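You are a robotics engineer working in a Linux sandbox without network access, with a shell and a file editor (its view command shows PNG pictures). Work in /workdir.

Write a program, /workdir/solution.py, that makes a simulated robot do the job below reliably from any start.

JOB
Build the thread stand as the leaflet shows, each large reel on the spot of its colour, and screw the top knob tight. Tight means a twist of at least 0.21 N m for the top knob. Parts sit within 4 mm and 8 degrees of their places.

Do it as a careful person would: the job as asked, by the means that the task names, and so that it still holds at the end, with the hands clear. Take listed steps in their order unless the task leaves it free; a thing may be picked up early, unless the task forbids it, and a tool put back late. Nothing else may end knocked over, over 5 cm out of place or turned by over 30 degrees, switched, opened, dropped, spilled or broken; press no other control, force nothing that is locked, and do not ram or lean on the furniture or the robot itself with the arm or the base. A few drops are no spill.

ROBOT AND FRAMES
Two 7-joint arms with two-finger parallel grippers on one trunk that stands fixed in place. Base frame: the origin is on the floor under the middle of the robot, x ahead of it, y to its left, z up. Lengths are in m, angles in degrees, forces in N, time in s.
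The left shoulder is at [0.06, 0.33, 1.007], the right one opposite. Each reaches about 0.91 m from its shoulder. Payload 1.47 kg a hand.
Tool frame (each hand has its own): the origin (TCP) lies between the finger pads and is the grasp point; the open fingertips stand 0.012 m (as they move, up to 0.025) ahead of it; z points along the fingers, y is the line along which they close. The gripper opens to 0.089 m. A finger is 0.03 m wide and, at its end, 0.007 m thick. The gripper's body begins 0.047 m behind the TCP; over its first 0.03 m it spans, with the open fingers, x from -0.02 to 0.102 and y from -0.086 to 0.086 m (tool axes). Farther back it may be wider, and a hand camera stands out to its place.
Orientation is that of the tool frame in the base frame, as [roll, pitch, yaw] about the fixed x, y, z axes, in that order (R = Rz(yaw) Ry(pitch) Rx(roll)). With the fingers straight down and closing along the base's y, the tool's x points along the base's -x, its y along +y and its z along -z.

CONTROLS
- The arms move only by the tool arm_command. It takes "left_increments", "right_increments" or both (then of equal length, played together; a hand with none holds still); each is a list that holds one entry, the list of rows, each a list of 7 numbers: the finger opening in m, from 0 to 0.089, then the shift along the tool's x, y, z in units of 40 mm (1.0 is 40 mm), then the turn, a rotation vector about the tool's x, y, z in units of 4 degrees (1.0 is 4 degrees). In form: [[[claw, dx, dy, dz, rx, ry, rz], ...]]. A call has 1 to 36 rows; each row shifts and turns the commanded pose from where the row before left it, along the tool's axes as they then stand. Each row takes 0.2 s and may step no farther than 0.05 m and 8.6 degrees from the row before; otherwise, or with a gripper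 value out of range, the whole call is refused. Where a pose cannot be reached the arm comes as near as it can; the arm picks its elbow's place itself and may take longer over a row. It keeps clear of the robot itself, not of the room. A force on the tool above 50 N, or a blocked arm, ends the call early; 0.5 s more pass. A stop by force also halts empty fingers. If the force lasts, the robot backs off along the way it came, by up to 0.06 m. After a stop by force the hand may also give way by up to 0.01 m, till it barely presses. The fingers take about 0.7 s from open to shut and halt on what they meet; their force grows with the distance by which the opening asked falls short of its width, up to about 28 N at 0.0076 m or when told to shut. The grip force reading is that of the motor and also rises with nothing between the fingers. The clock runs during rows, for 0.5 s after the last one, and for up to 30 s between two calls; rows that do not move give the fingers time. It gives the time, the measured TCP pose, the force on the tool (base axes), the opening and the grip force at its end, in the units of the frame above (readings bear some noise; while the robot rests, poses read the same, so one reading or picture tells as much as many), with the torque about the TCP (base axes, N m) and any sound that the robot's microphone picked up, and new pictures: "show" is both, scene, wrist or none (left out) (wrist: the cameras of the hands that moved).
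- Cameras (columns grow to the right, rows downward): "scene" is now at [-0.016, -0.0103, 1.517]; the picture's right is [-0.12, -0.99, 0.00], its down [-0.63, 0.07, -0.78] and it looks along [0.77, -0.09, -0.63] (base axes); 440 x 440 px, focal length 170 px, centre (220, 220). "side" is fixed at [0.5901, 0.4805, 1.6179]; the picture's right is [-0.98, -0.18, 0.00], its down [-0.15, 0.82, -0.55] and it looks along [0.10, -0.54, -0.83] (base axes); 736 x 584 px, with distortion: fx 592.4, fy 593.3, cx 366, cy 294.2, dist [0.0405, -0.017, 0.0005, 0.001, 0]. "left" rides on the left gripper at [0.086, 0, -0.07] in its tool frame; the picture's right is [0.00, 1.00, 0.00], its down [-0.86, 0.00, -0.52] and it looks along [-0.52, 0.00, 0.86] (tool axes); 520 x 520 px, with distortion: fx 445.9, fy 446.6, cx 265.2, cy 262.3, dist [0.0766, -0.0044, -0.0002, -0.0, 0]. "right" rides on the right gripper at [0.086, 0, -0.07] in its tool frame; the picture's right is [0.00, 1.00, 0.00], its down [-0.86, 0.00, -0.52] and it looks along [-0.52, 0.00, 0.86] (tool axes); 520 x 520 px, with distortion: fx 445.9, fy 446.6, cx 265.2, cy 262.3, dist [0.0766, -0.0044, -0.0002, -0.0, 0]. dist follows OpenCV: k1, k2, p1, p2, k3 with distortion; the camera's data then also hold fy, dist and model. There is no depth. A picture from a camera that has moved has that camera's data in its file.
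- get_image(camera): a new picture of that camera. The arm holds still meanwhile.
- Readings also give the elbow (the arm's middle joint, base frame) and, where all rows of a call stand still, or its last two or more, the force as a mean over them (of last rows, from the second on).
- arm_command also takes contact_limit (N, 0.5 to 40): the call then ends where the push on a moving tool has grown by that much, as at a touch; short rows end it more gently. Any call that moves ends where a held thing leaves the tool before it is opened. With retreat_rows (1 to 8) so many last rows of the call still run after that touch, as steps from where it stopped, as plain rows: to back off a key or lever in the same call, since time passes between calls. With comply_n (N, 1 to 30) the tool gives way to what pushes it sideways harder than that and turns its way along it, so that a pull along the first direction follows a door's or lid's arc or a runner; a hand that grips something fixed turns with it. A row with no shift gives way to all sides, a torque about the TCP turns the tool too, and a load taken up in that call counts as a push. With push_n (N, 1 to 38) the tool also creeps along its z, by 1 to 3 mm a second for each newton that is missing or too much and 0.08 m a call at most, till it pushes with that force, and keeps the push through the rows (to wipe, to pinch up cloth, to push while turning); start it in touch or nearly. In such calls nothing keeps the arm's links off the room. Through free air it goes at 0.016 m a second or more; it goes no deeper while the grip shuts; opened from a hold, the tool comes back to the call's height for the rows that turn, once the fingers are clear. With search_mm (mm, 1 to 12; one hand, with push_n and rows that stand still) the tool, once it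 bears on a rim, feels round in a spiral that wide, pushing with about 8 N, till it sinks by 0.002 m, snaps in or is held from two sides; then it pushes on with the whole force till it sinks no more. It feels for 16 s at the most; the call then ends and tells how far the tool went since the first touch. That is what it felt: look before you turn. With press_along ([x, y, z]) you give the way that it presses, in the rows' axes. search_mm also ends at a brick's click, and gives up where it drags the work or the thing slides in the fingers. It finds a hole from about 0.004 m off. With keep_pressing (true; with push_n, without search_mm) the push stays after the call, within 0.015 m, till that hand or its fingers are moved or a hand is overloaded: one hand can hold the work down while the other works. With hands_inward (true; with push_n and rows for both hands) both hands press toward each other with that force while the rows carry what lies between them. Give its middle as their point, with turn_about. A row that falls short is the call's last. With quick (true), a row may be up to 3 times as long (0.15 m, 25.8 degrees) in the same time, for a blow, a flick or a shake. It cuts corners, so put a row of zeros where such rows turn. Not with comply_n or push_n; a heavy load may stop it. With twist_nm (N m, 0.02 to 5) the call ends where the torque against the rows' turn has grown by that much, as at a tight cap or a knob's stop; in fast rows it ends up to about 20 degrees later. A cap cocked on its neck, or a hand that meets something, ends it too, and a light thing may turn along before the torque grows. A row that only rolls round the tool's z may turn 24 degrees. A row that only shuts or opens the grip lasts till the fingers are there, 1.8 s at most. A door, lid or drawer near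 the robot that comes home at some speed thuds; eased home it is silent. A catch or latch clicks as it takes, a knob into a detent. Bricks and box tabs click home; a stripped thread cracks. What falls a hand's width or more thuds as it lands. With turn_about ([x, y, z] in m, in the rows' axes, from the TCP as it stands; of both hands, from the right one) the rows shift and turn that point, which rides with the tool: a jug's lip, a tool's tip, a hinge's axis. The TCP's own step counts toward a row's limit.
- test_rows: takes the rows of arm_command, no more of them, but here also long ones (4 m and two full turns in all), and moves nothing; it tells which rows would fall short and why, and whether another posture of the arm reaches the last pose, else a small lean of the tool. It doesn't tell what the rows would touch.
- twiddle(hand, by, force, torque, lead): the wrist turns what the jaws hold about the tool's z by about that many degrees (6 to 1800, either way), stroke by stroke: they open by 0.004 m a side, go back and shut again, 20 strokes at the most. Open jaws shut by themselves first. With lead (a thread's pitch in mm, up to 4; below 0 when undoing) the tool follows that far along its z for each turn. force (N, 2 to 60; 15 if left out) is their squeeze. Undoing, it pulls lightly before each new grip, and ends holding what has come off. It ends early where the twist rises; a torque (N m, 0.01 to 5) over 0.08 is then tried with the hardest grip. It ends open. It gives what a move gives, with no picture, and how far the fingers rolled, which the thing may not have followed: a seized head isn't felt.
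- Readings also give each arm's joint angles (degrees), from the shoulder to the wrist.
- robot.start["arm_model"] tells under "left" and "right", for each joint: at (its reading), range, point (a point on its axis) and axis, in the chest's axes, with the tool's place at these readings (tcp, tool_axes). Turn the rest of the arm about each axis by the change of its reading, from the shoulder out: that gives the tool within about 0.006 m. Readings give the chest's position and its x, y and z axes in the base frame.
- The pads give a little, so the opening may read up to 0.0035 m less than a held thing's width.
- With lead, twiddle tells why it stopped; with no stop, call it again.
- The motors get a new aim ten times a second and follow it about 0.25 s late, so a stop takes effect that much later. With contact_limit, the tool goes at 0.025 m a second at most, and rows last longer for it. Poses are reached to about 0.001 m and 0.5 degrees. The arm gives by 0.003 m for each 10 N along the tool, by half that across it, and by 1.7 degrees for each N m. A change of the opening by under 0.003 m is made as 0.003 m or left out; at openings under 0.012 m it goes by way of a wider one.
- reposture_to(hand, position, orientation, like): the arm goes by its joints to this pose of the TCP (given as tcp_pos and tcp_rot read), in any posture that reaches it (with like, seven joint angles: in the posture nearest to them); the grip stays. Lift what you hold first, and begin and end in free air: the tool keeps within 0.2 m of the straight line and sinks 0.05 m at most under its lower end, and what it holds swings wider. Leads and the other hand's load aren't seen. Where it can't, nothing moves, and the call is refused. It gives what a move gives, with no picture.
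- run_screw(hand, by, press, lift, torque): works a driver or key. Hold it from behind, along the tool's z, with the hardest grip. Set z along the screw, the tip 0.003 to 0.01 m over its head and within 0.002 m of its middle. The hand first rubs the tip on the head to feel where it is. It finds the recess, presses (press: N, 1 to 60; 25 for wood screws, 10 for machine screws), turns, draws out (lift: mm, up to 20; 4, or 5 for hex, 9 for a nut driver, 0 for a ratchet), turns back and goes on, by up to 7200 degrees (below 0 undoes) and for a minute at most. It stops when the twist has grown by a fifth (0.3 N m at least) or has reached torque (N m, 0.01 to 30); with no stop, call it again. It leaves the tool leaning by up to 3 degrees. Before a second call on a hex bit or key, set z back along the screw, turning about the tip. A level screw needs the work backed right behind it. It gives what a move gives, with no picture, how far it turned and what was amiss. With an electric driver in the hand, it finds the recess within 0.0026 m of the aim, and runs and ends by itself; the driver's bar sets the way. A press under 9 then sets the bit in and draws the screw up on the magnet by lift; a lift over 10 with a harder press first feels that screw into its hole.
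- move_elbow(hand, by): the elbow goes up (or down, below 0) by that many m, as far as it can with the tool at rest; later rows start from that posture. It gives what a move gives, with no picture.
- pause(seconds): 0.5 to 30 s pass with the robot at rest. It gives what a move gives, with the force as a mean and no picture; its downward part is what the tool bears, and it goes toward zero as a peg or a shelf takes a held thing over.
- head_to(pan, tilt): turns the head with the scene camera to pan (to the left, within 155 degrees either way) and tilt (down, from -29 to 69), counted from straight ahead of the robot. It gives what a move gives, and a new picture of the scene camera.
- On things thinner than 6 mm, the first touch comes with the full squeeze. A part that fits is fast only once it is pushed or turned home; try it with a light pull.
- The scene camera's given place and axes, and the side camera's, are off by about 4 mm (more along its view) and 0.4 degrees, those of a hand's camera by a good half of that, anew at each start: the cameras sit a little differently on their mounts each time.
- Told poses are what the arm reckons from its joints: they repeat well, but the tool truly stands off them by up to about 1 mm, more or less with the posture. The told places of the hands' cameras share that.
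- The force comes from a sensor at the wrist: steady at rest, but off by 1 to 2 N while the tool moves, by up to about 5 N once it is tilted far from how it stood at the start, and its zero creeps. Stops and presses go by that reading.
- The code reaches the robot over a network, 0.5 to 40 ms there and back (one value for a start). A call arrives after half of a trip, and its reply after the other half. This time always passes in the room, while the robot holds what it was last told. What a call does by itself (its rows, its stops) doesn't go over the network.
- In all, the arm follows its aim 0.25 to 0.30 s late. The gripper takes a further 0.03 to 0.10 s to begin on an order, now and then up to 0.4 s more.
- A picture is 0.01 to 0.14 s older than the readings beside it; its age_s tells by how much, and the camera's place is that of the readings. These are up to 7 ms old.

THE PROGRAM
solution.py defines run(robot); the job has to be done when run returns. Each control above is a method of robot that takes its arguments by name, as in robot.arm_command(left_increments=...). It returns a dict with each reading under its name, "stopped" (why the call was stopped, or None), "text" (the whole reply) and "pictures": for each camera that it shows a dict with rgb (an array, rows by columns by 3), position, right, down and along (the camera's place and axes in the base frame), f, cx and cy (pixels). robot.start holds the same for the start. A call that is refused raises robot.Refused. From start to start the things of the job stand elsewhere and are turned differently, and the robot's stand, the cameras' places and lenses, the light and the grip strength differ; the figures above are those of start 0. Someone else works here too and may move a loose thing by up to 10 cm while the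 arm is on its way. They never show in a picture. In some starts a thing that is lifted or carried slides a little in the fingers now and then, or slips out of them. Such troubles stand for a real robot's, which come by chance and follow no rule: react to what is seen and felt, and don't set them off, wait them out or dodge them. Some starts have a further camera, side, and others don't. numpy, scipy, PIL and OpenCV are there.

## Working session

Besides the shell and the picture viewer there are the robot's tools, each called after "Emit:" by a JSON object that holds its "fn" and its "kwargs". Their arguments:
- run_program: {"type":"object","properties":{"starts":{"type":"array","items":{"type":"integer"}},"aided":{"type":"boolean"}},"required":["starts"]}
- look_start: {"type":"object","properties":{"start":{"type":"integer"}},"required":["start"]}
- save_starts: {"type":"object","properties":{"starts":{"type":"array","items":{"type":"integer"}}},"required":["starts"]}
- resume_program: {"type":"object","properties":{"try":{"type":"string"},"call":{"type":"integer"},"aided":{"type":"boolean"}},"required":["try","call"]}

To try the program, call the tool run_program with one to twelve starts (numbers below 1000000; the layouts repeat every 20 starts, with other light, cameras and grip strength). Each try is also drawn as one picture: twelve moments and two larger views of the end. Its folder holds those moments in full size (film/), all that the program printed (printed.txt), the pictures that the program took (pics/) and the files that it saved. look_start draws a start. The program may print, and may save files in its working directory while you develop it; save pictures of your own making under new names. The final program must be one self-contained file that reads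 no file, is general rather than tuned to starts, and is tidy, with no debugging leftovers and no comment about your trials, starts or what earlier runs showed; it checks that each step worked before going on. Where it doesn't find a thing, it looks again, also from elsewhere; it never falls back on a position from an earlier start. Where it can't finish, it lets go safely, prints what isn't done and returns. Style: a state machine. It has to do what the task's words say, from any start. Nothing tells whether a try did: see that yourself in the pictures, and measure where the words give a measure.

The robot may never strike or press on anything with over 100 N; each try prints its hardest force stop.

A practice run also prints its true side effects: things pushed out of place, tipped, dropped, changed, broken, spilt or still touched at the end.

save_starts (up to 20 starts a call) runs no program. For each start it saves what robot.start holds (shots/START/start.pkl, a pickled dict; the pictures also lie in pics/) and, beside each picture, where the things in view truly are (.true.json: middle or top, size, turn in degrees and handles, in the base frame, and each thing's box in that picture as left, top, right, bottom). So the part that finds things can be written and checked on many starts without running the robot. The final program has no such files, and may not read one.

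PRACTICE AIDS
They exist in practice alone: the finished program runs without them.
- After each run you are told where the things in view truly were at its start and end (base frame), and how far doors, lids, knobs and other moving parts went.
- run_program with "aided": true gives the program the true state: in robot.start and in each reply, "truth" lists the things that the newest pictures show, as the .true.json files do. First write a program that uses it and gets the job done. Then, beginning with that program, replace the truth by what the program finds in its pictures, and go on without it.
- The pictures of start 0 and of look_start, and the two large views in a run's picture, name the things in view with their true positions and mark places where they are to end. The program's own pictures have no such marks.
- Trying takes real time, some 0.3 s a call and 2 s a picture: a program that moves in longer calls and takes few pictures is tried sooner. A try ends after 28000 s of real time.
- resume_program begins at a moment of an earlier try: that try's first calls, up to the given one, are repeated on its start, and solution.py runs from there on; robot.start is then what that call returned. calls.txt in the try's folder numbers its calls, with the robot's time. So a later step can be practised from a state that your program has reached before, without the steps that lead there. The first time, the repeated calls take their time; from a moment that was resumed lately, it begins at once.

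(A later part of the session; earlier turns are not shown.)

Emit:
{"fn": "run_program", "kwargs": {"starts": [312,313,314,315,316,317,318,319,320,321,322,323]}}

```text
start 312: the program ran to its end; ended at 691 s after 379 calls; force stops 0; side effects: none; picture: runs/015_start312/film.png
truly, at the start (base frame, m): red cotton reel middle [0.625, 0.205, 0.774], turned -90.0 degrees; yellow cotton reel middle [0.71, 0.13, 0.774], turned -90.0 degrees; green cotton reel middle [0.625, 0.13, 0.774], turned -90.0 degrees; blue cotton reel middle [0.71, 0.28, 0.774], turned -90.0 degrees; black cotton reel middle [0.71, 0.205, 0.774], turned -90.0 degrees; turned column middle [0.765, -0.37, 0.786], turned -90.0 degrees; upper tier middle [0.73, -0.255, 0.772], turned -90.0 degrees; small cream reel middle [0.605, -0.205, 0.766], turned -90.0 degrees; small cream reel middle [0.605, -0.265, 0.766], turned -90.0 degrees; small cream reel middle [0.605, -0.325, 0.766], turned -90.0 degrees; small cream reel middle [0.605, -0.385, 0.766], turned -90.0 degrees; red pincushion middle [0.685, -0.385, 0.767], turned -90.0 degrees; top knob middle [0.625, 0.28, 0.76], turned -90.0 degrees
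truly, at the end (base frame, m): red cotton reel middle [0.597, -0.071, 0.798], turned -104.0 degrees; yellow cotton reel middle [0.649, -0.143, 0.798], turned -98.0 degrees; green cotton reel middle [0.734, -0.116, 0.798], turned -91.0 degrees; blue cotton reel middle [0.736, -0.028, 0.798], turned -150.0 degrees; black cotton reel middle [0.65, 0.0, 0.798], turned -101.0 degrees; turned column middle [0.675, -0.072, 0.81], turned -97.0 degrees; upper tier middle [0.674, -0.072, 0.871], turned -90.0 degrees; small cream reel middle [0.721, -0.073, 0.881], turned -98.0 degrees; small cream reel middle [0.674, -0.119, 0.881], turned -16.0 degrees; small cream reel middle [0.674, -0.024, 0.881], turned -91.0 degrees; small cream reel middle [0.627, -0.072, 0.881], turned -74.0 degrees; red pincushion middle [0.673, -0.072, 0.904], turned -48.0 degrees; top knob middle [0.674, -0.072, 0.933], turned -136.0 degrees
The yellow reel is in place.
The green reel is in place.
The black reel is in place.
The red reel is in place.
The blue reel is in place.
Setback: the stand is not where it was
Setback: the right hand did not arrive
The column is in place.
The upper tier is in place.
The small reel 1 is in place.
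The small reel 4 is in place.
The small reel 2 is in place.
The small reel 3 is in place.
The pincushion is in place.
The top knob is tight.
The stand is built; its knob takes 0.41 N m.

start 313: the program ran to its end; ended at 632 s after 344 calls; force stops 0; side effects: none; picture: runs/015_start313/film.png
truly, at the start (base frame, m): red cotton reel middle [0.625, 0.205, 0.774], turned -90.0 degrees; yellow cotton reel middle [0.71, 0.13, 0.774], turned -90.0 degrees; green cotton reel middle [0.625, 0.13, 0.774], turned -90.0 degrees; blue cotton reel middle [0.71, 0.28, 0.774], turned -90.0 degrees; black cotton reel middle [0.71, 0.205, 0.774], turned -90.0 degrees; turned column middle [0.765, -0.37, 0.786], turned -90.0 degrees; upper tier middle [0.73, -0.255, 0.772], turned -90.0 degrees; small cream reel middle [0.605, -0.205, 0.766], turned -90.0 degrees; small cream reel middle [0.605, -0.265, 0.766], turned -90.0 degrees; small cream reel middle [0.605, -0.325, 0.766], turned -90.0 degrees; small cream reel middle [0.605, -0.385, 0.766], turned -90.0 degrees; red pincushion middle [0.685, -0.385, 0.767], turned -90.0 degrees; top knob middle [0.625, 0.28, 0.76], turned -90.0 degrees
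truly, at the end (base frame, m): red cotton reel middle [0.594, -0.068, 0.798], turned -105.0 degrees; yellow cotton reel middle [0.646, -0.141, 0.798], turned -104.0 degrees; green cotton reel middle [0.731, -0.114, 0.798], turned -90.0 degrees; blue cotton reel middle [0.731, -0.024, 0.798], turned -134.0 degrees; black cotton reel middle [0.647, 0.003, 0.798], turned -103.0 degrees; turned column middle [0.67, -0.07, 0.81], turned -60.0 degrees; upper tier middle [0.67, -0.069, 0.871], turned -90.0 degrees; small cream reel middle [0.717, -0.069, 0.881], turned -96.0 degrees; small cream reel middle [0.67, -0.115, 0.881], turned -16.0 degrees; small cream reel middle [0.671, -0.022, 0.881], turned -31.0 degrees; small cream reel middle [0.623, -0.07, 0.881], turned -74.0 degrees; red pincushion middle [0.67, -0.069, 0.904], turned -40.0 degrees; top knob middle [0.67, -0.069, 0.933], turned -119.0 degrees
The yellow reel is in place.
The green reel is in place.
The black reel is in place.
The red reel is in place.
The blue reel is in place.
The column is in place.
The upper tier is in place.
The small reel 1 is in place.
The small reel 4 is in place.
The small reel 2 is in place.
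The small reel 3 is in place.
The pincushion is in place.
The top knob is tight.
The stand is built; its knob takes 0.40 N m.

start 314: the program ran to its end; ended at 650 s after 336 calls; force stops 0; side effects: none; picture: runs/015_start314/film.png
truly, at the start (base frame, m): red cotton reel middle [0.625, 0.205, 0.774], turned -90.0 degrees; yellow cotton reel middle [0.71, 0.13, 0.774], turned -90.0 degrees; green cotton reel middle [0.625, 0.13, 0.774], turned -90.0 degrees; blue cotton reel middle [0.71, 0.28, 0.774], turned -90.0 degrees; black cotton reel middle [0.71, 0.205, 0.774], turned -90.0 degrees; turned column middle [0.765, -0.37, 0.786], turned -90.0 degrees; upper tier middle [0.73, -0.255, 0.772], turned -90.0 degrees; small cream reel middle [0.605, -0.205, 0.766], turned -90.0 degrees; small cream reel middle [0.605, -0.265, 0.766], turned -90.0 degrees; small cream reel middle [0.605, -0.325, 0.766], turned -90.0 degrees; small cream reel middle [0.605, -0.385, 0.766], turned -90.0 degrees; red pincushion middle [0.685, -0.385, 0.767], turned -90.0 degrees; top knob middle [0.625, 0.28, 0.76], turned -90.0 degrees; blue felt board middle [0.74, -0.05, 0.744], turned -90.0 degrees; thread stand base middle [0.8, -0.05, 0.842], turned -90.0 degrees
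truly, at the end (base frame, m): red cotton reel middle [0.597, -0.072, 0.798], turned -104.0 degrees; yellow cotton reel middle [0.649, -0.144, 0.798], turned -98.0 degrees; green cotton reel middle [0.734, -0.116, 0.798], turned -90.0 degrees; blue cotton reel middle [0.734, -0.026, 0.798], turned -134.0 degrees; black cotton reel middle [0.649, 0.0, 0.798], turned -98.0 degrees; turned column middle [0.673, -0.072, 0.81], turned -59.0 degrees; upper tier middle [0.673, -0.072, 0.871], turned -90.0 degrees; small cream reel middle [0.72, -0.073, 0.881], turned -99.0 degrees; small cream reel middle [0.673, -0.119, 0.881], turned -31.0 degrees; small cream reel middle [0.673, -0.026, 0.881], turned -91.0 degrees; small cream reel middle [0.627, -0.072, 0.881], turned -75.0 degrees; red pincushion middle [0.672, -0.072, 0.904], turned -45.0 degrees; top knob middle [0.672, -0.072, 0.933], turned -136.0 degrees
The yellow reel is in place.
The green reel is in place.
The black reel is in place.
The red reel is in place.
The blue reel is in place.
The column is in place.
The upper tier is in place.
The small reel 1 is in place.
The small reel 4 is in place.
The small reel 2 is in place.
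The small reel 3 is in place.
The pincushion is in place.
The top knob is tight.
The stand is built; its knob takes 0.40 N m.

start 315: the program ran to its end; ended at 647 s after 348 calls; force stops 0; side effects: none; picture: runs/015_start315/film.png
truly, at the start (base frame, m): red cotton reel middle [0.625, 0.205, 0.774], turned -90.0 degrees; yellow cotton reel middle [0.71, 0.13, 0.774], turned -90.0 degrees; green cotton reel middle [0.625, 0.13, 0.774], turned -90.0 degrees; blue cotton reel middle [0.71, 0.28, 0.774], turned -90.0 degrees; black cotton reel middle [0.71, 0.205, 0.774], turned -90.0 degrees; turned column middle [0.765, -0.37, 0.786], turned -90.0 degrees; upper tier middle [0.73, -0.255, 0.772], turned -90.0 degrees; small cream reel middle [0.605, -0.205, 0.766], turned -90.0 degrees; small cream reel middle [0.605, -0.265, 0.766], turned -90.0 degrees; small cream reel middle [0.605, -0.325, 0.766], turned -90.0 degrees; small cream reel middle [0.605, -0.385, 0.766], turned -90.0 degrees; red pincushion middle [0.685, -0.385, 0.767], turned -90.0 degrees; top knob middle [0.625, 0.28, 0.76], turned -90.0 degrees
truly, at the end (base frame, m): red cotton reel middle [0.602, -0.077, 0.798], turned -105.0 degrees; yellow cotton reel middle [0.655, -0.149, 0.798], turned -98.0 degrees; green cotton reel middle [0.739, -0.121, 0.798], turned -90.0 degrees; blue cotton reel middle [0.738, -0.031, 0.798], turned -135.0 degrees; black cotton reel middle [0.654, -0.005, 0.798], turned -97.0 degrees; turned column middle [0.677, -0.076, 0.81], turned -60.0 degrees; upper tier middle [0.678, -0.077, 0.871], turned -90.0 degrees; small cream reel middle [0.725, -0.077, 0.881], turned -98.0 degrees; small cream reel middle [0.678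, -0.123, 0.881], turned -16.0 degrees; small cream reel middle [0.677, -0.03, 0.881], turned -91.0 degrees; small cream reel middle [0.631, -0.076, 0.881], turned -75.0 degrees; red pincushion middle [0.678, -0.077, 0.904], turned -119.0 degrees; top knob middle [0.678, -0.076, 0.933], turned -163.0 degrees
The yellow reel is in place.
The green reel is in place.
The black reel is in place.
The red reel is in place.
The blue reel is in place.
The column is in place.
The upper tier is in place.
The small reel 1 is in place.
The small reel 4 is in place.
The small reel 2 is in place.
The small reel 3 is in place.
The pincushion is in place.
The top knob is tight.
The stand is built; its knob takes 0.28 N m.

start 316: the program ran to its end; ended at 638 s after 342 calls; force stops 0; side effects: none; picture: runs/015_start316/film.png
truly, at the start (base frame, m): red cotton reel middle [0.625, 0.205, 0.774], turned -90.0 degrees; yellow cotton reel middle [0.71, 0.13, 0.774], turned -90.0 degrees; green cotton reel middle [0.625, 0.13, 0.774], turned -90.0 degrees; blue cotton reel middle [0.71, 0.28, 0.774], turned -90.0 degrees; black cotton reel middle [0.71, 0.205, 0.774], turned -90.0 degrees; turned column middle [0.765, -0.37, 0.786], turned -90.0 degrees; upper tier middle [0.73, -0.255, 0.772], turned -90.0 degrees; small cream reel middle [0.605, -0.205, 0.766], turned -90.0 degrees; small cream reel middle [0.605, -0.265, 0.766], turned -90.0 degrees; small cream reel middle [0.605, -0.325, 0.766], turned -90.0 degrees; small cream reel middle [0.605, -0.385, 0.766], turned -90.0 degrees; red pincushion middle [0.685, -0.385, 0.767], turned -90.0 degrees; top knob middle [0.625, 0.28, 0.76], turned -90.0 degrees; blue felt board middle [0.74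, -0.05, 0.744], turned -90.0 degrees
truly, at the end (base frame, m): red cotton reel middle [0.596, -0.083, 0.798], turned -116.0 degrees; yellow cotton reel middle [0.649, -0.155, 0.798], turned -100.0 degrees; green cotton reel middle [0.734, -0.128, 0.798], turned -90.0 degrees; blue cotton reel middle [0.732, -0.039, 0.798], turned -135.0 degrees; black cotton reel middle [0.648, -0.012, 0.798], turned -115.0 degrees; turned column middle [0.671, -0.083, 0.81], turned -60.0 degrees; upper tier middle [0.672, -0.083, 0.871], turned -91.0 degrees; small cream reel middle [0.718, -0.085, 0.881], turned -120.0 degrees; small cream reel middle [0.672, -0.13, 0.881], turned -16.0 degrees; small cream reel middle [0.672, -0.037, 0.881], turned -90.0 degrees; small cream reel middle [0.626, -0.083, 0.881], turned -74.0 degrees; red pincushion middle [0.672, -0.084, 0.904], turned -46.0 degrees; top knob middle [0.672, -0.083, 0.933], turned 178.0 degrees
The yellow reel is in place.
The green reel is in place.
The black reel is in place.
The red reel is in place.
The blue reel is in place.
The column is in place.
The upper tier is in place.
The small reel 1 is in place.
The small reel 4 is in place.
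The small reel 2 is in place.
The small reel 3 is in place.
The pincushion is in place.
The top knob is tight.
The stand is built; its knob takes 0.43 N m.

start 317: the program ran to its end; ended at 649 s after 342 calls; force stops 0; side effects: none; picture: runs/015_start317/film.png
truly, at the start (base frame, m): red cotton reel middle [0.625, 0.205, 0.774], turned -90.0 degrees; yellow cotton reel middle [0.71, 0.13, 0.774], turned -90.0 degrees; green cotton reel middle [0.625, 0.13, 0.774], turned -90.0 degrees; blue cotton reel middle [0.71, 0.28, 0.774], turned -90.0 degrees; black cotton reel middle [0.71, 0.205, 0.774], turned -90.0 degrees; turned column middle [0.765, -0.37, 0.786], turned -90.0 degrees; upper tier middle [0.73, -0.255, 0.772], turned -90.0 degrees; small cream reel middle [0.605, -0.205, 0.766], turned -90.0 degrees; small cream reel middle [0.605, -0.265, 0.766], turned -90.0 degrees; small cream reel middle [0.605, -0.325, 0.766], turned -90.0 degrees; small cream reel middle [0.605, -0.385, 0.766], turned -90.0 degrees; red pincushion middle [0.685, -0.385, 0.767], turned -90.0 degrees; top knob middle [0.625, 0.28, 0.76], turned -90.0 degrees
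truly, at the end (base frame, m): red cotton reel middle [0.596, -0.07, 0.798], turned -99.0 degrees; yellow cotton reel middle [0.649, -0.143, 0.798], turned -99.0 degrees; green cotton reel middle [0.733, -0.114, 0.798], turned -90.0 degrees; blue cotton reel middle [0.733, -0.024, 0.798], turned -135.0 degrees; black cotton reel middle [0.647, 0.002, 0.798], turned -98.0 degrees; turned column middle [0.671, -0.069, 0.81], turned -59.0 degrees; upper tier middle [0.671, -0.07, 0.871], turned -90.0 degrees; small cream reel middle [0.718, -0.07, 0.881], turned -101.0 degrees; small cream reel middle [0.672, -0.116, 0.881], turned -14.0 degrees; small cream reel middle [0.671, -0.023, 0.881], turned -16.0 degrees; small cream reel middle [0.624, -0.071, 0.881], turned -86.0 degrees; red pincushion middle [0.67, -0.07, 0.904], turned -46.0 degrees; top knob middle [0.671, -0.07, 0.933], turned -179.0 degrees
The yellow reel is in place.
The green reel is in place.
The black reel is in place.
The red reel is in place.
The blue reel is in place.
The column is in place.
The upper tier is in place.
The small reel 1 is in place.
The small reel 4 is in place.
The small reel 2 is in place.
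The small reel 3 is in place.
The pincushion is in place.
The top knob is tight.
The stand is built; its knob takes 0.45 N m.

start 318: the program ran to its end; ended at 643 s after 339 calls; force stops 0; side effects: none; picture: runs/015_start318/film.png
truly, at the start (base frame, m): red cotton reel middle [0.625, 0.205, 0.774], turned -90.0 degrees; yellow cotton reel middle [0.71, 0.13, 0.774], turned -90.0 degrees; green cotton reel middle [0.625, 0.13, 0.774], turned -90.0 degrees; blue cotton reel middle [0.71, 0.28, 0.774], turned -90.0 degrees; black cotton reel middle [0.71, 0.205, 0.774], turned -90.0 degrees; turned column middle [0.765, -0.37, 0.786], turned -90.0 degrees; upper tier middle [0.73, -0.255, 0.772], turned -90.0 degrees; small cream reel middle [0.605, -0.205, 0.766], turned -90.0 degrees; small cream reel middle [0.605, -0.265, 0.766], turned -90.0 degrees; small cream reel middle [0.605, -0.325, 0.766], turned -90.0 degrees; small cream reel middle [0.605, -0.385, 0.766], turned -90.0 degrees; red pincushion middle [0.685, -0.385, 0.767], turned -90.0 degrees; top knob middle [0.625, 0.28, 0.76], turned -90.0 degrees
truly, at the end (base frame, m): red cotton reel middle [0.598, -0.071, 0.798], turned -106.0 degrees; yellow cotton reel middle [0.65, -0.143, 0.798], turned -98.0 degrees; green cotton reel middle [0.734, -0.116, 0.798], turned -90.0 degrees; blue cotton reel middle [0.735, -0.027, 0.798], turned -151.0 degrees; black cotton reel middle [0.65, 0.001, 0.798], turned -98.0 degrees; turned column middle [0.673, -0.07, 0.81], turned -60.0 degrees; upper tier middle [0.674, -0.071, 0.871], turned -91.0 degrees; small cream reel middle [0.72, -0.072, 0.881], turned -99.0 degrees; small cream reel middle [0.673, -0.117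, 0.881], turned -16.0 degrees; small cream reel middle [0.673, -0.024, 0.881], turned -17.0 degrees; small cream reel middle [0.627, -0.07, 0.881], turned -76.0 degrees; red pincushion middle [0.674, -0.071, 0.904], turned -46.0 degrees; top knob middle [0.673, -0.071, 0.933], turned -161.0 degrees
The yellow reel is in place.
The green reel is in place.
The black reel is in place.
The red reel is in place.
The blue reel is in place.
The column is in place.
The upper tier is in place.
The small reel 1 is in place.
The small reel 4 is in place.
The small reel 2 is in place.
The small reel 3 is in place.
The pincushion is in place.
The top knob is tight.
The stand is built; its knob takes 0.29 N m.

start 319: the program ran to its end; ended at 636 s after 338 calls; force stops 0; side effects: none; picture: runs/015_start319/film.png
truly, at the start (base frame, m): red cotton reel middle [0.625, 0.205, 0.774], turned -90.0 degrees; yellow cotton reel middle [0.71, 0.13, 0.774], turned -90.0 degrees; green cotton reel middle [0.625, 0.13, 0.774], turned -90.0 degrees; blue cotton reel middle [0.71, 0.28, 0.774], turned -90.0 degrees; black cotton reel middle [0.71, 0.205, 0.774], turned -90.0 degrees; turned column middle [0.765, -0.37, 0.786], turned -90.0 degrees; upper tier middle [0.73, -0.255, 0.772], turned -90.0 degrees; small cream reel middle [0.605, -0.205, 0.766], turned -90.0 degrees; small cream reel middle [0.605, -0.265, 0.766], turned -90.0 degrees; small cream reel middle [0.605, -0.325, 0.766], turned -90.0 degrees; small cream reel middle [0.605, -0.385, 0.766], turned -90.0 degrees; red pincushion middle [0.685, -0.385, 0.767], turned -90.0 degrees; top knob middle [0.625, 0.28, 0.76], turned -90.0 degrees
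truly, at the end (base frame, m): red cotton reel middle [0.596, -0.063, 0.798], turned -105.0 degrees; yellow cotton reel middle [0.648, -0.135, 0.798], turned -98.0 degrees; green cotton reel middle [0.733, -0.109, 0.798], turned -90.0 degrees; blue cotton reel middle [0.735, -0.02, 0.798], turned -150.0 degrees; black cotton reel middle [0.65, 0.008, 0.798], turned -97.0 degrees; turned column middle [0.672, -0.065, 0.81], turned -60.0 degrees; upper tier middle [0.672, -0.064, 0.871], turned -91.0 degrees; small cream reel middle [0.719, -0.066, 0.881], turned -98.0 degrees; small cream reel middle [0.671, -0.11, 0.881], turned -15.0 degrees; small cream reel middle [0.673, -0.018, 0.881], turned -16.0 degrees; small cream reel middle [0.626, -0.063, 0.881], turned -76.0 degrees; red pincushion middle [0.673, -0.064, 0.904], turned -45.0 degrees; top knob middle [0.672, -0.064, 0.933], turned -119.0 degrees
The yellow reel is in place.
The green reel is in place.
The black reel is in place.
The red reel is in place.
The blue reel is in place.
The column is in place.
The upper tier is in place.
The small reel 1 is in place.
The small reel 4 is in place.
The small reel 2 is in place.
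The small reel 3 is in place.
The pincushion is in place.
The top knob is tight.
The stand is built; its knob takes 0.35 N m.

start 320: the program ran to its end; ended at 631 s after 338 calls; force stops 0; side effects: none; picture: runs/015_start320/film.png
truly, at the start (base frame, m): red cotton reel middle [0.625, 0.205, 0.774], turned -90.0 degrees; yellow cotton reel middle [0.71, 0.13, 0.774], turned -90.0 degrees; green cotton reel middle [0.625, 0.13, 0.774], turned -90.0 degrees; blue cotton reel middle [0.71, 0.28, 0.774], turned -90.0 degrees; black cotton reel middle [0.71, 0.205, 0.774], turned -90.0 degrees; turned column middle [0.765, -0.37, 0.786], turned -90.0 degrees; upper tier middle [0.73, -0.255, 0.772], turned -90.0 degrees; small cream reel middle [0.605, -0.205, 0.766], turned -90.0 degrees; small cream reel middle [0.605, -0.265, 0.766], turned -90.0 degrees; small cream reel middle [0.605, -0.325, 0.766], turned -90.0 degrees; small cream reel middle [0.605, -0.385, 0.766], turned -90.0 degrees; red pincushion middle [0.685, -0.385, 0.767], turned -90.0 degrees; top knob middle [0.625, 0.28, 0.76], turned -90.0 degrees
truly, at the end (base frame, m): red cotton reel middle [0.598, -0.065, 0.798], turned -106.0 degrees; yellow cotton reel middle [0.65, -0.137, 0.798], turned -98.0 degrees; green cotton reel middle [0.735, -0.109, 0.798], turned -90.0 degrees; blue cotton reel middle [0.735, -0.019, 0.798], turned -136.0 degrees; black cotton reel middle [0.65, 0.007, 0.798], turned -100.0 degrees; turned column middle [0.674, -0.064, 0.81], turned -60.0 degrees; upper tier middle [0.674, -0.064, 0.871], turned -90.0 degrees; small cream reel middle [0.721, -0.064, 0.881], turned -75.0 degrees; small cream reel middle [0.675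, -0.111, 0.881], turned -16.0 degrees; small cream reel middle [0.674, -0.017, 0.881], turned -29.0 degrees; small cream reel middle [0.628, -0.064, 0.881], turned -75.0 degrees; red pincushion middle [0.674, -0.065, 0.904], turned -45.0 degrees; top knob middle [0.674, -0.064, 0.933], turned -120.0 degrees
The yellow reel is in place.
The green reel is in place.
The black reel is in place.
The red reel is in place.
The blue reel is in place.
The column is in place.
The upper tier is in place.
The small reel 1 is in place.
The small reel 4 is in place.
The small reel 2 is in place.
The small reel 3 is in place.
The pincushion is in place.
The top knob is tight.
The stand is built; its knob takes 0.40 N m.

start 321: the program ran to its end; ended at 655 s after 358 calls; force stops 0; side effects: none; picture: runs/015_start321/film.png
truly, at the start (base frame, m): red cotton reel middle [0.625, 0.205, 0.774], turned -90.0 degrees; yellow cotton reel middle [0.71, 0.13, 0.774], turned -90.0 degrees; green cotton reel middle [0.625, 0.13, 0.774], turned -90.0 degrees; blue cotton reel middle [0.71, 0.28, 0.774], turned -90.0 degrees; black cotton reel middle [0.71, 0.205, 0.774], turned -90.0 degrees; turned column middle [0.765, -0.37, 0.786], turned -90.0 degrees; upper tier middle [0.73, -0.255, 0.772], turned -90.0 degrees; small cream reel middle [0.605, -0.205, 0.766], turned -90.0 degrees; small cream reel middle [0.605, -0.265, 0.766], turned -90.0 degrees; small cream reel middle [0.605, -0.325, 0.766], turned -90.0 degrees; small cream reel middle [0.605, -0.385, 0.766], turned -90.0 degrees; red pincushion middle [0.685, -0.385, 0.767], turned -90.0 degrees; top knob middle [0.625, 0.28, 0.76], turned -90.0 degrees
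truly, at the end (base frame, m): red cotton reel middle [0.597, -0.073, 0.798], turned -109.0 degrees; yellow cotton reel middle [0.65, -0.145, 0.798], turned -98.0 degrees; green cotton reel middle [0.735, -0.118, 0.798], turned -90.0 degrees; blue cotton reel middle [0.734, -0.027, 0.798], turned -135.0 degrees; black cotton reel middle [0.649, 0.0, 0.798], turned -113.0 degrees; turned column middle [0.672, -0.072, 0.81], turned -60.0 degrees; upper tier middle [0.672, -0.072, 0.871], turned -90.0 degrees; small cream reel middle [0.719, -0.073, 0.881], turned -99.0 degrees; small cream reel middle [0.672, -0.118, 0.881], turned -17.0 degrees; small cream reel middle [0.673, -0.025, 0.881], turned -90.0 degrees; small cream reel middle [0.626, -0.071, 0.881], turned -76.0 degrees; red pincushion middle [0.672, -0.072, 0.904], turned -45.0 degrees; top knob middle [0.672, -0.073, 0.933], turned -120.0 degrees
The yellow reel is in place.
The green reel is in place.
The black reel is in place.
The red reel is in place.
The blue reel is in place.
The column is in place.
The upper tier is in place.
The small reel 1 is in place.
The small reel 4 is in place.
The small reel 2 is in place.
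The small reel 3 is in place.
The pincushion is in place.
The top knob is tight.
The stand is built; its knob takes 0.44 N m.

start 322: the program ran to its end; ended at 643 s after 343 calls; force stops 0; side effects: none; picture: runs/015_start322/film.png
truly, at the start (base frame, m): red cotton reel middle [0.625, 0.205, 0.774], turned -90.0 degrees; yellow cotton reel middle [0.71, 0.13, 0.774], turned -90.0 degrees; green cotton reel middle [0.625, 0.13, 0.774], turned -90.0 degrees; blue cotton reel middle [0.71, 0.28, 0.774], turned -90.0 degrees; black cotton reel middle [0.71, 0.205, 0.774], turned -90.0 degrees; turned column middle [0.765, -0.37, 0.786], turned -90.0 degrees; upper tier middle [0.73, -0.255, 0.772], turned -90.0 degrees; small cream reel middle [0.605, -0.205, 0.766], turned -90.0 degrees; small cream reel middle [0.605, -0.265, 0.766], turned -90.0 degrees; small cream reel middle [0.605, -0.325, 0.766], turned -90.0 degrees; small cream reel middle [0.605, -0.385, 0.766], turned -90.0 degrees; red pincushion middle [0.685, -0.385, 0.767], turned -90.0 degrees; top knob middle [0.625, 0.28, 0.76], turned -90.0 degrees
truly, at the end (base frame, m): red cotton reel middle [0.599, -0.07, 0.798], turned -80.0 degrees; yellow cotton reel middle [0.653, -0.142, 0.798], turned -97.0 degrees; green cotton reel middle [0.738, -0.116, 0.798], turned -91.0 degrees; blue cotton reel middle [0.737, -0.026, 0.798], turned -135.0 degrees; black cotton reel middle [0.653, 0.002, 0.798], turned -98.0 degrees; turned column middle [0.677, -0.071, 0.81], turned -60.0 degrees; upper tier middle [0.676, -0.071, 0.871], turned -90.0 degrees; small cream reel middle [0.723, -0.072, 0.881], turned -97.0 degrees; small cream reel middle [0.676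, -0.118, 0.881], turned -5.0 degrees; small cream reel middle [0.677, -0.025, 0.881], turned -90.0 degrees; small cream reel middle [0.63, -0.072, 0.881], turned -75.0 degrees; red pincushion middle [0.676, -0.071, 0.904], turned -45.0 degrees; top knob middle [0.676, -0.071, 0.933], turned -117.0 degrees
The yellow reel is in place.
The green reel is in place.
The black reel is in place.
The red reel is in place.
The blue reel is in place.
The column is in place.
The upper tier is in place.
The small reel 1 is in place.
The small reel 4 is in place.
The small reel 2 is in place.
The small reel 3 is in place.
The pincushion is in place.
The top knob is tight.
The stand is built; its knob takes 0.30 N m.

start 323: the program ran to its end; ended at 667 s after 350 calls; force stops 0; side effects: none; picture: runs/015_start323/film.png
truly, at the start (base frame, m): red cotton reel middle [0.625, 0.205, 0.774], turned -90.0 degrees; yellow cotton reel middle [0.71, 0.13, 0.774], turned -90.0 degrees; green cotton reel middle [0.625, 0.13, 0.774], turned -90.0 degrees; blue cotton reel middle [0.71, 0.28, 0.774], turned -90.0 degrees; black cotton reel middle [0.71, 0.205, 0.774], turned -90.0 degrees; turned column middle [0.765, -0.37, 0.786], turned -90.0 degrees; upper tier middle [0.73, -0.255, 0.772], turned -90.0 degrees; small cream reel middle [0.605, -0.205, 0.766], turned -90.0 degrees; small cream reel middle [0.605, -0.265, 0.766], turned -90.0 degrees; small cream reel middle [0.605, -0.325, 0.766], turned -90.0 degrees; small cream reel middle [0.605, -0.385, 0.766], turned -90.0 degrees; red pincushion middle [0.685, -0.385, 0.767], turned -90.0 degrees; top knob middle [0.625, 0.28, 0.76], turned -90.0 degrees; blue felt board middle [0.74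, -0.05, 0.744], turned -90.0 degrees
truly, at the end (base frame, m): red cotton reel middle [0.599, -0.07, 0.798], turned -107.0 degrees; yellow cotton reel middle [0.652, -0.142, 0.798], turned -98.0 degrees; green cotton reel middle [0.737, -0.116, 0.798], turned -90.0 degrees; blue cotton reel middle [0.736, -0.027, 0.798], turned -146.0 degrees; black cotton reel middle [0.652, 0.001, 0.798], turned -98.0 degrees; turned column middle [0.676, -0.07, 0.81], turned -60.0 degrees; upper tier middle [0.676, -0.07, 0.871], turned -91.0 degrees; small cream reel middle [0.723, -0.072, 0.881], turned -98.0 degrees; small cream reel middle [0.675, -0.118, 0.881], turned -16.0 degrees; small cream reel middle [0.676, -0.024, 0.881], turned -75.0 degrees; small cream reel middle [0.63, -0.069, 0.881], turned -75.0 degrees; red pincushion middle [0.676, -0.07, 0.904], turned -45.0 degrees; top knob middle [0.675, -0.07, 0.933], turned -119.0 degrees
The yellow reel is in place.
The green reel is in place.
The black reel is in place.
The red reel is in place.
The blue reel is in place.
The column is in place.
The upper tier is in place.
The small reel 1 is in place.
The small reel 4 is in place.
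The small reel 2 is in place.
The small reel 3 is in place.
The pincushion is in place.
The top knob is tight.
The stand is built; its knob takes 0.25 N m.
```

```bash
cd /workdir; python - <<'EOF'
import glob,cv2,numpy as np
ims=[]
for s in range(312,324):
    f=sorted(glob.glob(f'runs/015_start{s}/pics/*.png'))[-1]; im=cv2.resize(cv2.imread(f),(390,390),interpolation=cv2.INTER_AREA)
    cv2.putText(im,str(s),(6,26),0,.9,(0,255,255),2); ims.append(im)
cv2.imwrite('work/a.png',np.vstack([np.hstack(ims[i:i+4]) for i in (0,4,8)]))
EOF
ls runs/015_start312/pics/*.png | xargs -n1 basename | tr '\n' ' '; echo; sed -n '150,215p' runs/015_start312/calls.txt | cut -c1-170
```

```text
000_left.png 000_right.png 000_scene.png 000_side.png 005_left.png 008_left.png 010_left.png 013_left.png 017_right.png 024_right.png 040_right.png 047_right.png 054_right.png 062_right.png 073_right.png 081_right.png 089_right.png 100_left.png 106_left.png 114_left.png 123_right.png 132_right.png 140_right.png 150_left.png 156_left.png 164_left.png 174_right.png 183_right.png 187_right.png 193_right.png 199_right.png 204_right.png 212_left.png 219_left.png 222_left.png 230_left.png 239_right.png 246_right.png 254_right.png 262_right.png 269_right.png 276_right.png 284_right.png 291_right.png 297_right.png 307_left.png 315_left.png 322_left.png 330_right.png 336_right.png 343_right.png 352_right.png 359_right.png 366_right.png 374_left.png 379_left.png 386_left.png 397_right.png 404_right.png 406_right.png 420_right.png 425_right.png 
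150 216.2 s arm_command
151 216.5 s test_rows
152 224.3 s arm_command
153 224.3 s test_rows
154 226.3 s arm_command
155 226.3 s get_image
156 227.9 s test_rows
157 232.2 s arm_command
158 232.3 s get_image
159 234.4 s arm_command
160 235.4 s arm_command
161 235.6 s test_rows
162 237.6 s arm_command
163 238.5 s arm_command
164 238.5 s get_image
165 240.8 s arm_command
166 242.0 s arm_command
167 242.0 s test_rows
168 243.2 s arm_command
169 243.2 s get_image
170 243.3 s test_rows
171 245.2 s arm_command
172 247.3 s reposture_to
173 248.7 s arm_command
174 248.7 s get_image
175 251.9 s reposture_to
176 253.9 s reposture_to
177 255.1 s arm_command
178 256.3 s arm_command
179 256.3 s test_rows
180 258.2 s arm_command
181 258.2 s get_image
182 259.3 s arm_command
183 261.9 s arm_command
184 263.0 s arm_command
185 263.2 s test_rows
186 267.6 s arm_command
187 267.6 s get_image
188 268.6 s arm_command
189 269.6 s arm_command
190 269.6 s get_image
191 270.7 s arm_command
192 278.1 s arm_command
193 280.0 s arm_command
194 281.2 s arm_command
195 281.2 s test_rows
196 282.4 s arm_command
197 282.4 s get_image
198 282.6 s test_rows
199 284.6 s arm_command
200 286.9 s reposture_to
201 288.7 s reposture_to
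202 290.9 s arm_command
203 292.0 s arm_command
204 292.0 s test_rows
205 294.2 s arm_command
206 294.2 s get_image
207 295.3 s arm_command
208 297.4 s arm_command
209 298.6 s arm_command
210 298.7 s test_rows
211 305.0 s arm_command
212 305.0 s get_image
213 306.1 s arm_command
214 307.0 s arm_command
215 312.4 s arm_command
```

View /workdir/work/a.png

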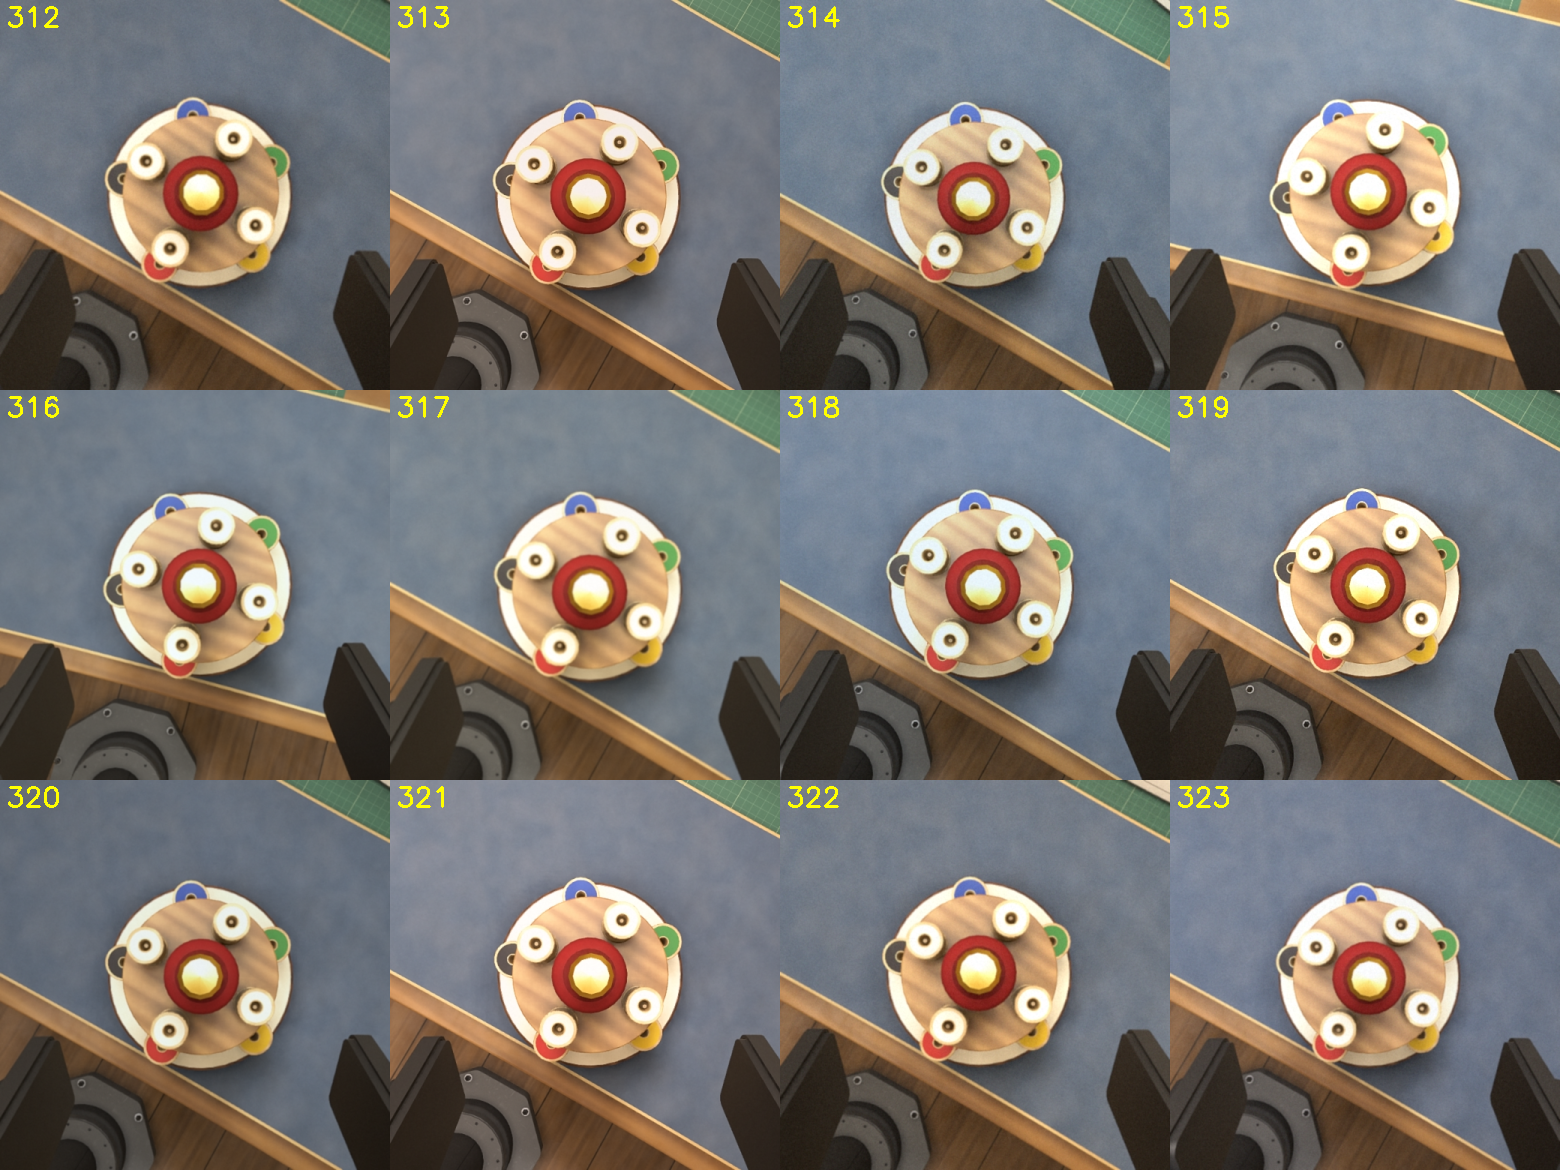

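```bash
cd /workdir; python - <<'EOF'
import glob,cv2,numpy as np
ims=[]
for n in (174,183,187,193,199,204,212,219):
    f=glob.glob(f'runs/015_start312/pics/{n}_*.png')[0]; im=cv2.resize(cv2.imread(f),(390,390),interpolation=cv2.INTER_AREA)
    cv2.putText(im,str(n),(6,26),0,.9,(0,255,255),2); ims.append(im)
cv2.imwrite('work/a.png',np.vstack([np.hstack(ims[i:i+4]) for i in (0,4)]))
EOF
cat runs/015_start312/pics/183_right.json | head -c 900; echo; sed -n '132,150p' runs/015_start312/calls.txt | tr '\n' ';'; grep -l "stand is not where" runs/01*/printed.txt
```

```text
{"position": [0.6747, -0.072, 1.1395], "right": [0.4919, -0.8707, -0.0025], "down": [-0.8378, -0.4726, -0.2735], "along": [0.237, 0.1366, -0.9618], "f": 445.9, "cx": 265.2, "cy": 262.3, "fy": 446.6, "dist": [0.0766, -0.0044, -0.0002, -0.0, 0], "model": "radial", "age_s": 0.087}
132 193.5 s arm_command;133 194.5 s arm_command;134 197.9 s arm_command;135 199.1 s arm_command;136 199.1 s test_rows;137 200.3 s arm_command;138 200.3 s get_image;139 200.5 s test_rows;140 202.7 s arm_command;141 205.2 s reposture_to;142 207.2 s reposture_to;143 208.3 s arm_command;144 209.5 s arm_command;145 209.5 s test_rows;146 211.5 s arm_command;147 211.5 s get_image;148 212.5 s arm_command;149 215.1 s arm_command;150 216.2 s arm_command;runs/015_start312/printed.txt
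```

View /workdir/work/a.png

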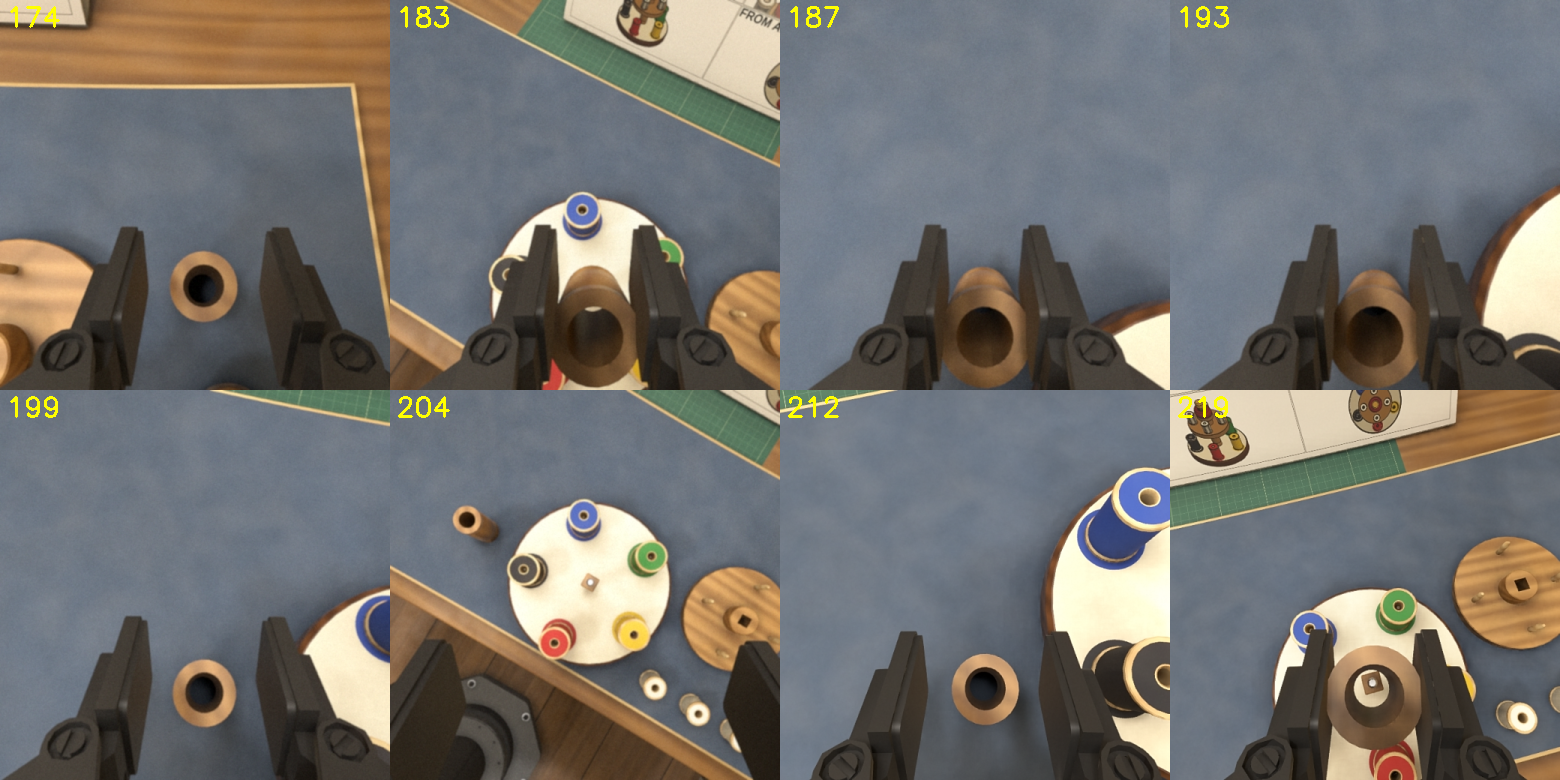

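```bash
cd /workdir; md5sum solution.py; cat src/*.py | cmp - solution.py && echo same; grep -c -E "DEV|pickle|[^_.]open\(|truth" solution.py; grep -h -E "Setback|Not |no longer|takes" runs/015_start*/printed.txt | sort | uniq -c
```

```text
1bf3e662c5fbfe0377591c86a9f112db  solution.py
same
0
      1 Setback: the right hand did not arrive
      1 Setback: the stand is not where it was
      1 The stand is built; its knob takes 0.25 N m.
      1 The stand is built; its knob takes 0.28 N m.
      1 The stand is built; its knob takes 0.29 N m.
      1 The stand is built; its knob takes 0.30 N m.
      1 The stand is built; its knob takes 0.35 N m.
      3 The stand is built; its knob takes 0.40 N m.
      1 The stand is built; its knob takes 0.41 N m.
      1 The stand is built; its knob takes 0.43 N m.
      1 The stand is built; its knob takes 0.44 N m.
      1 The stand is built; its knob takes 0.45 N m.
```

```bash
cd /workdir && md5sum solution.py && python3 -c "import ast;ast.parse(open('solution.py').read());print('ok')" && wc -l solution.py && grep -n "open(" solution.py | head
```

```text
1bf3e662c5fbfe0377591c86a9f112db  solution.py
ok
2036 solution.py
```

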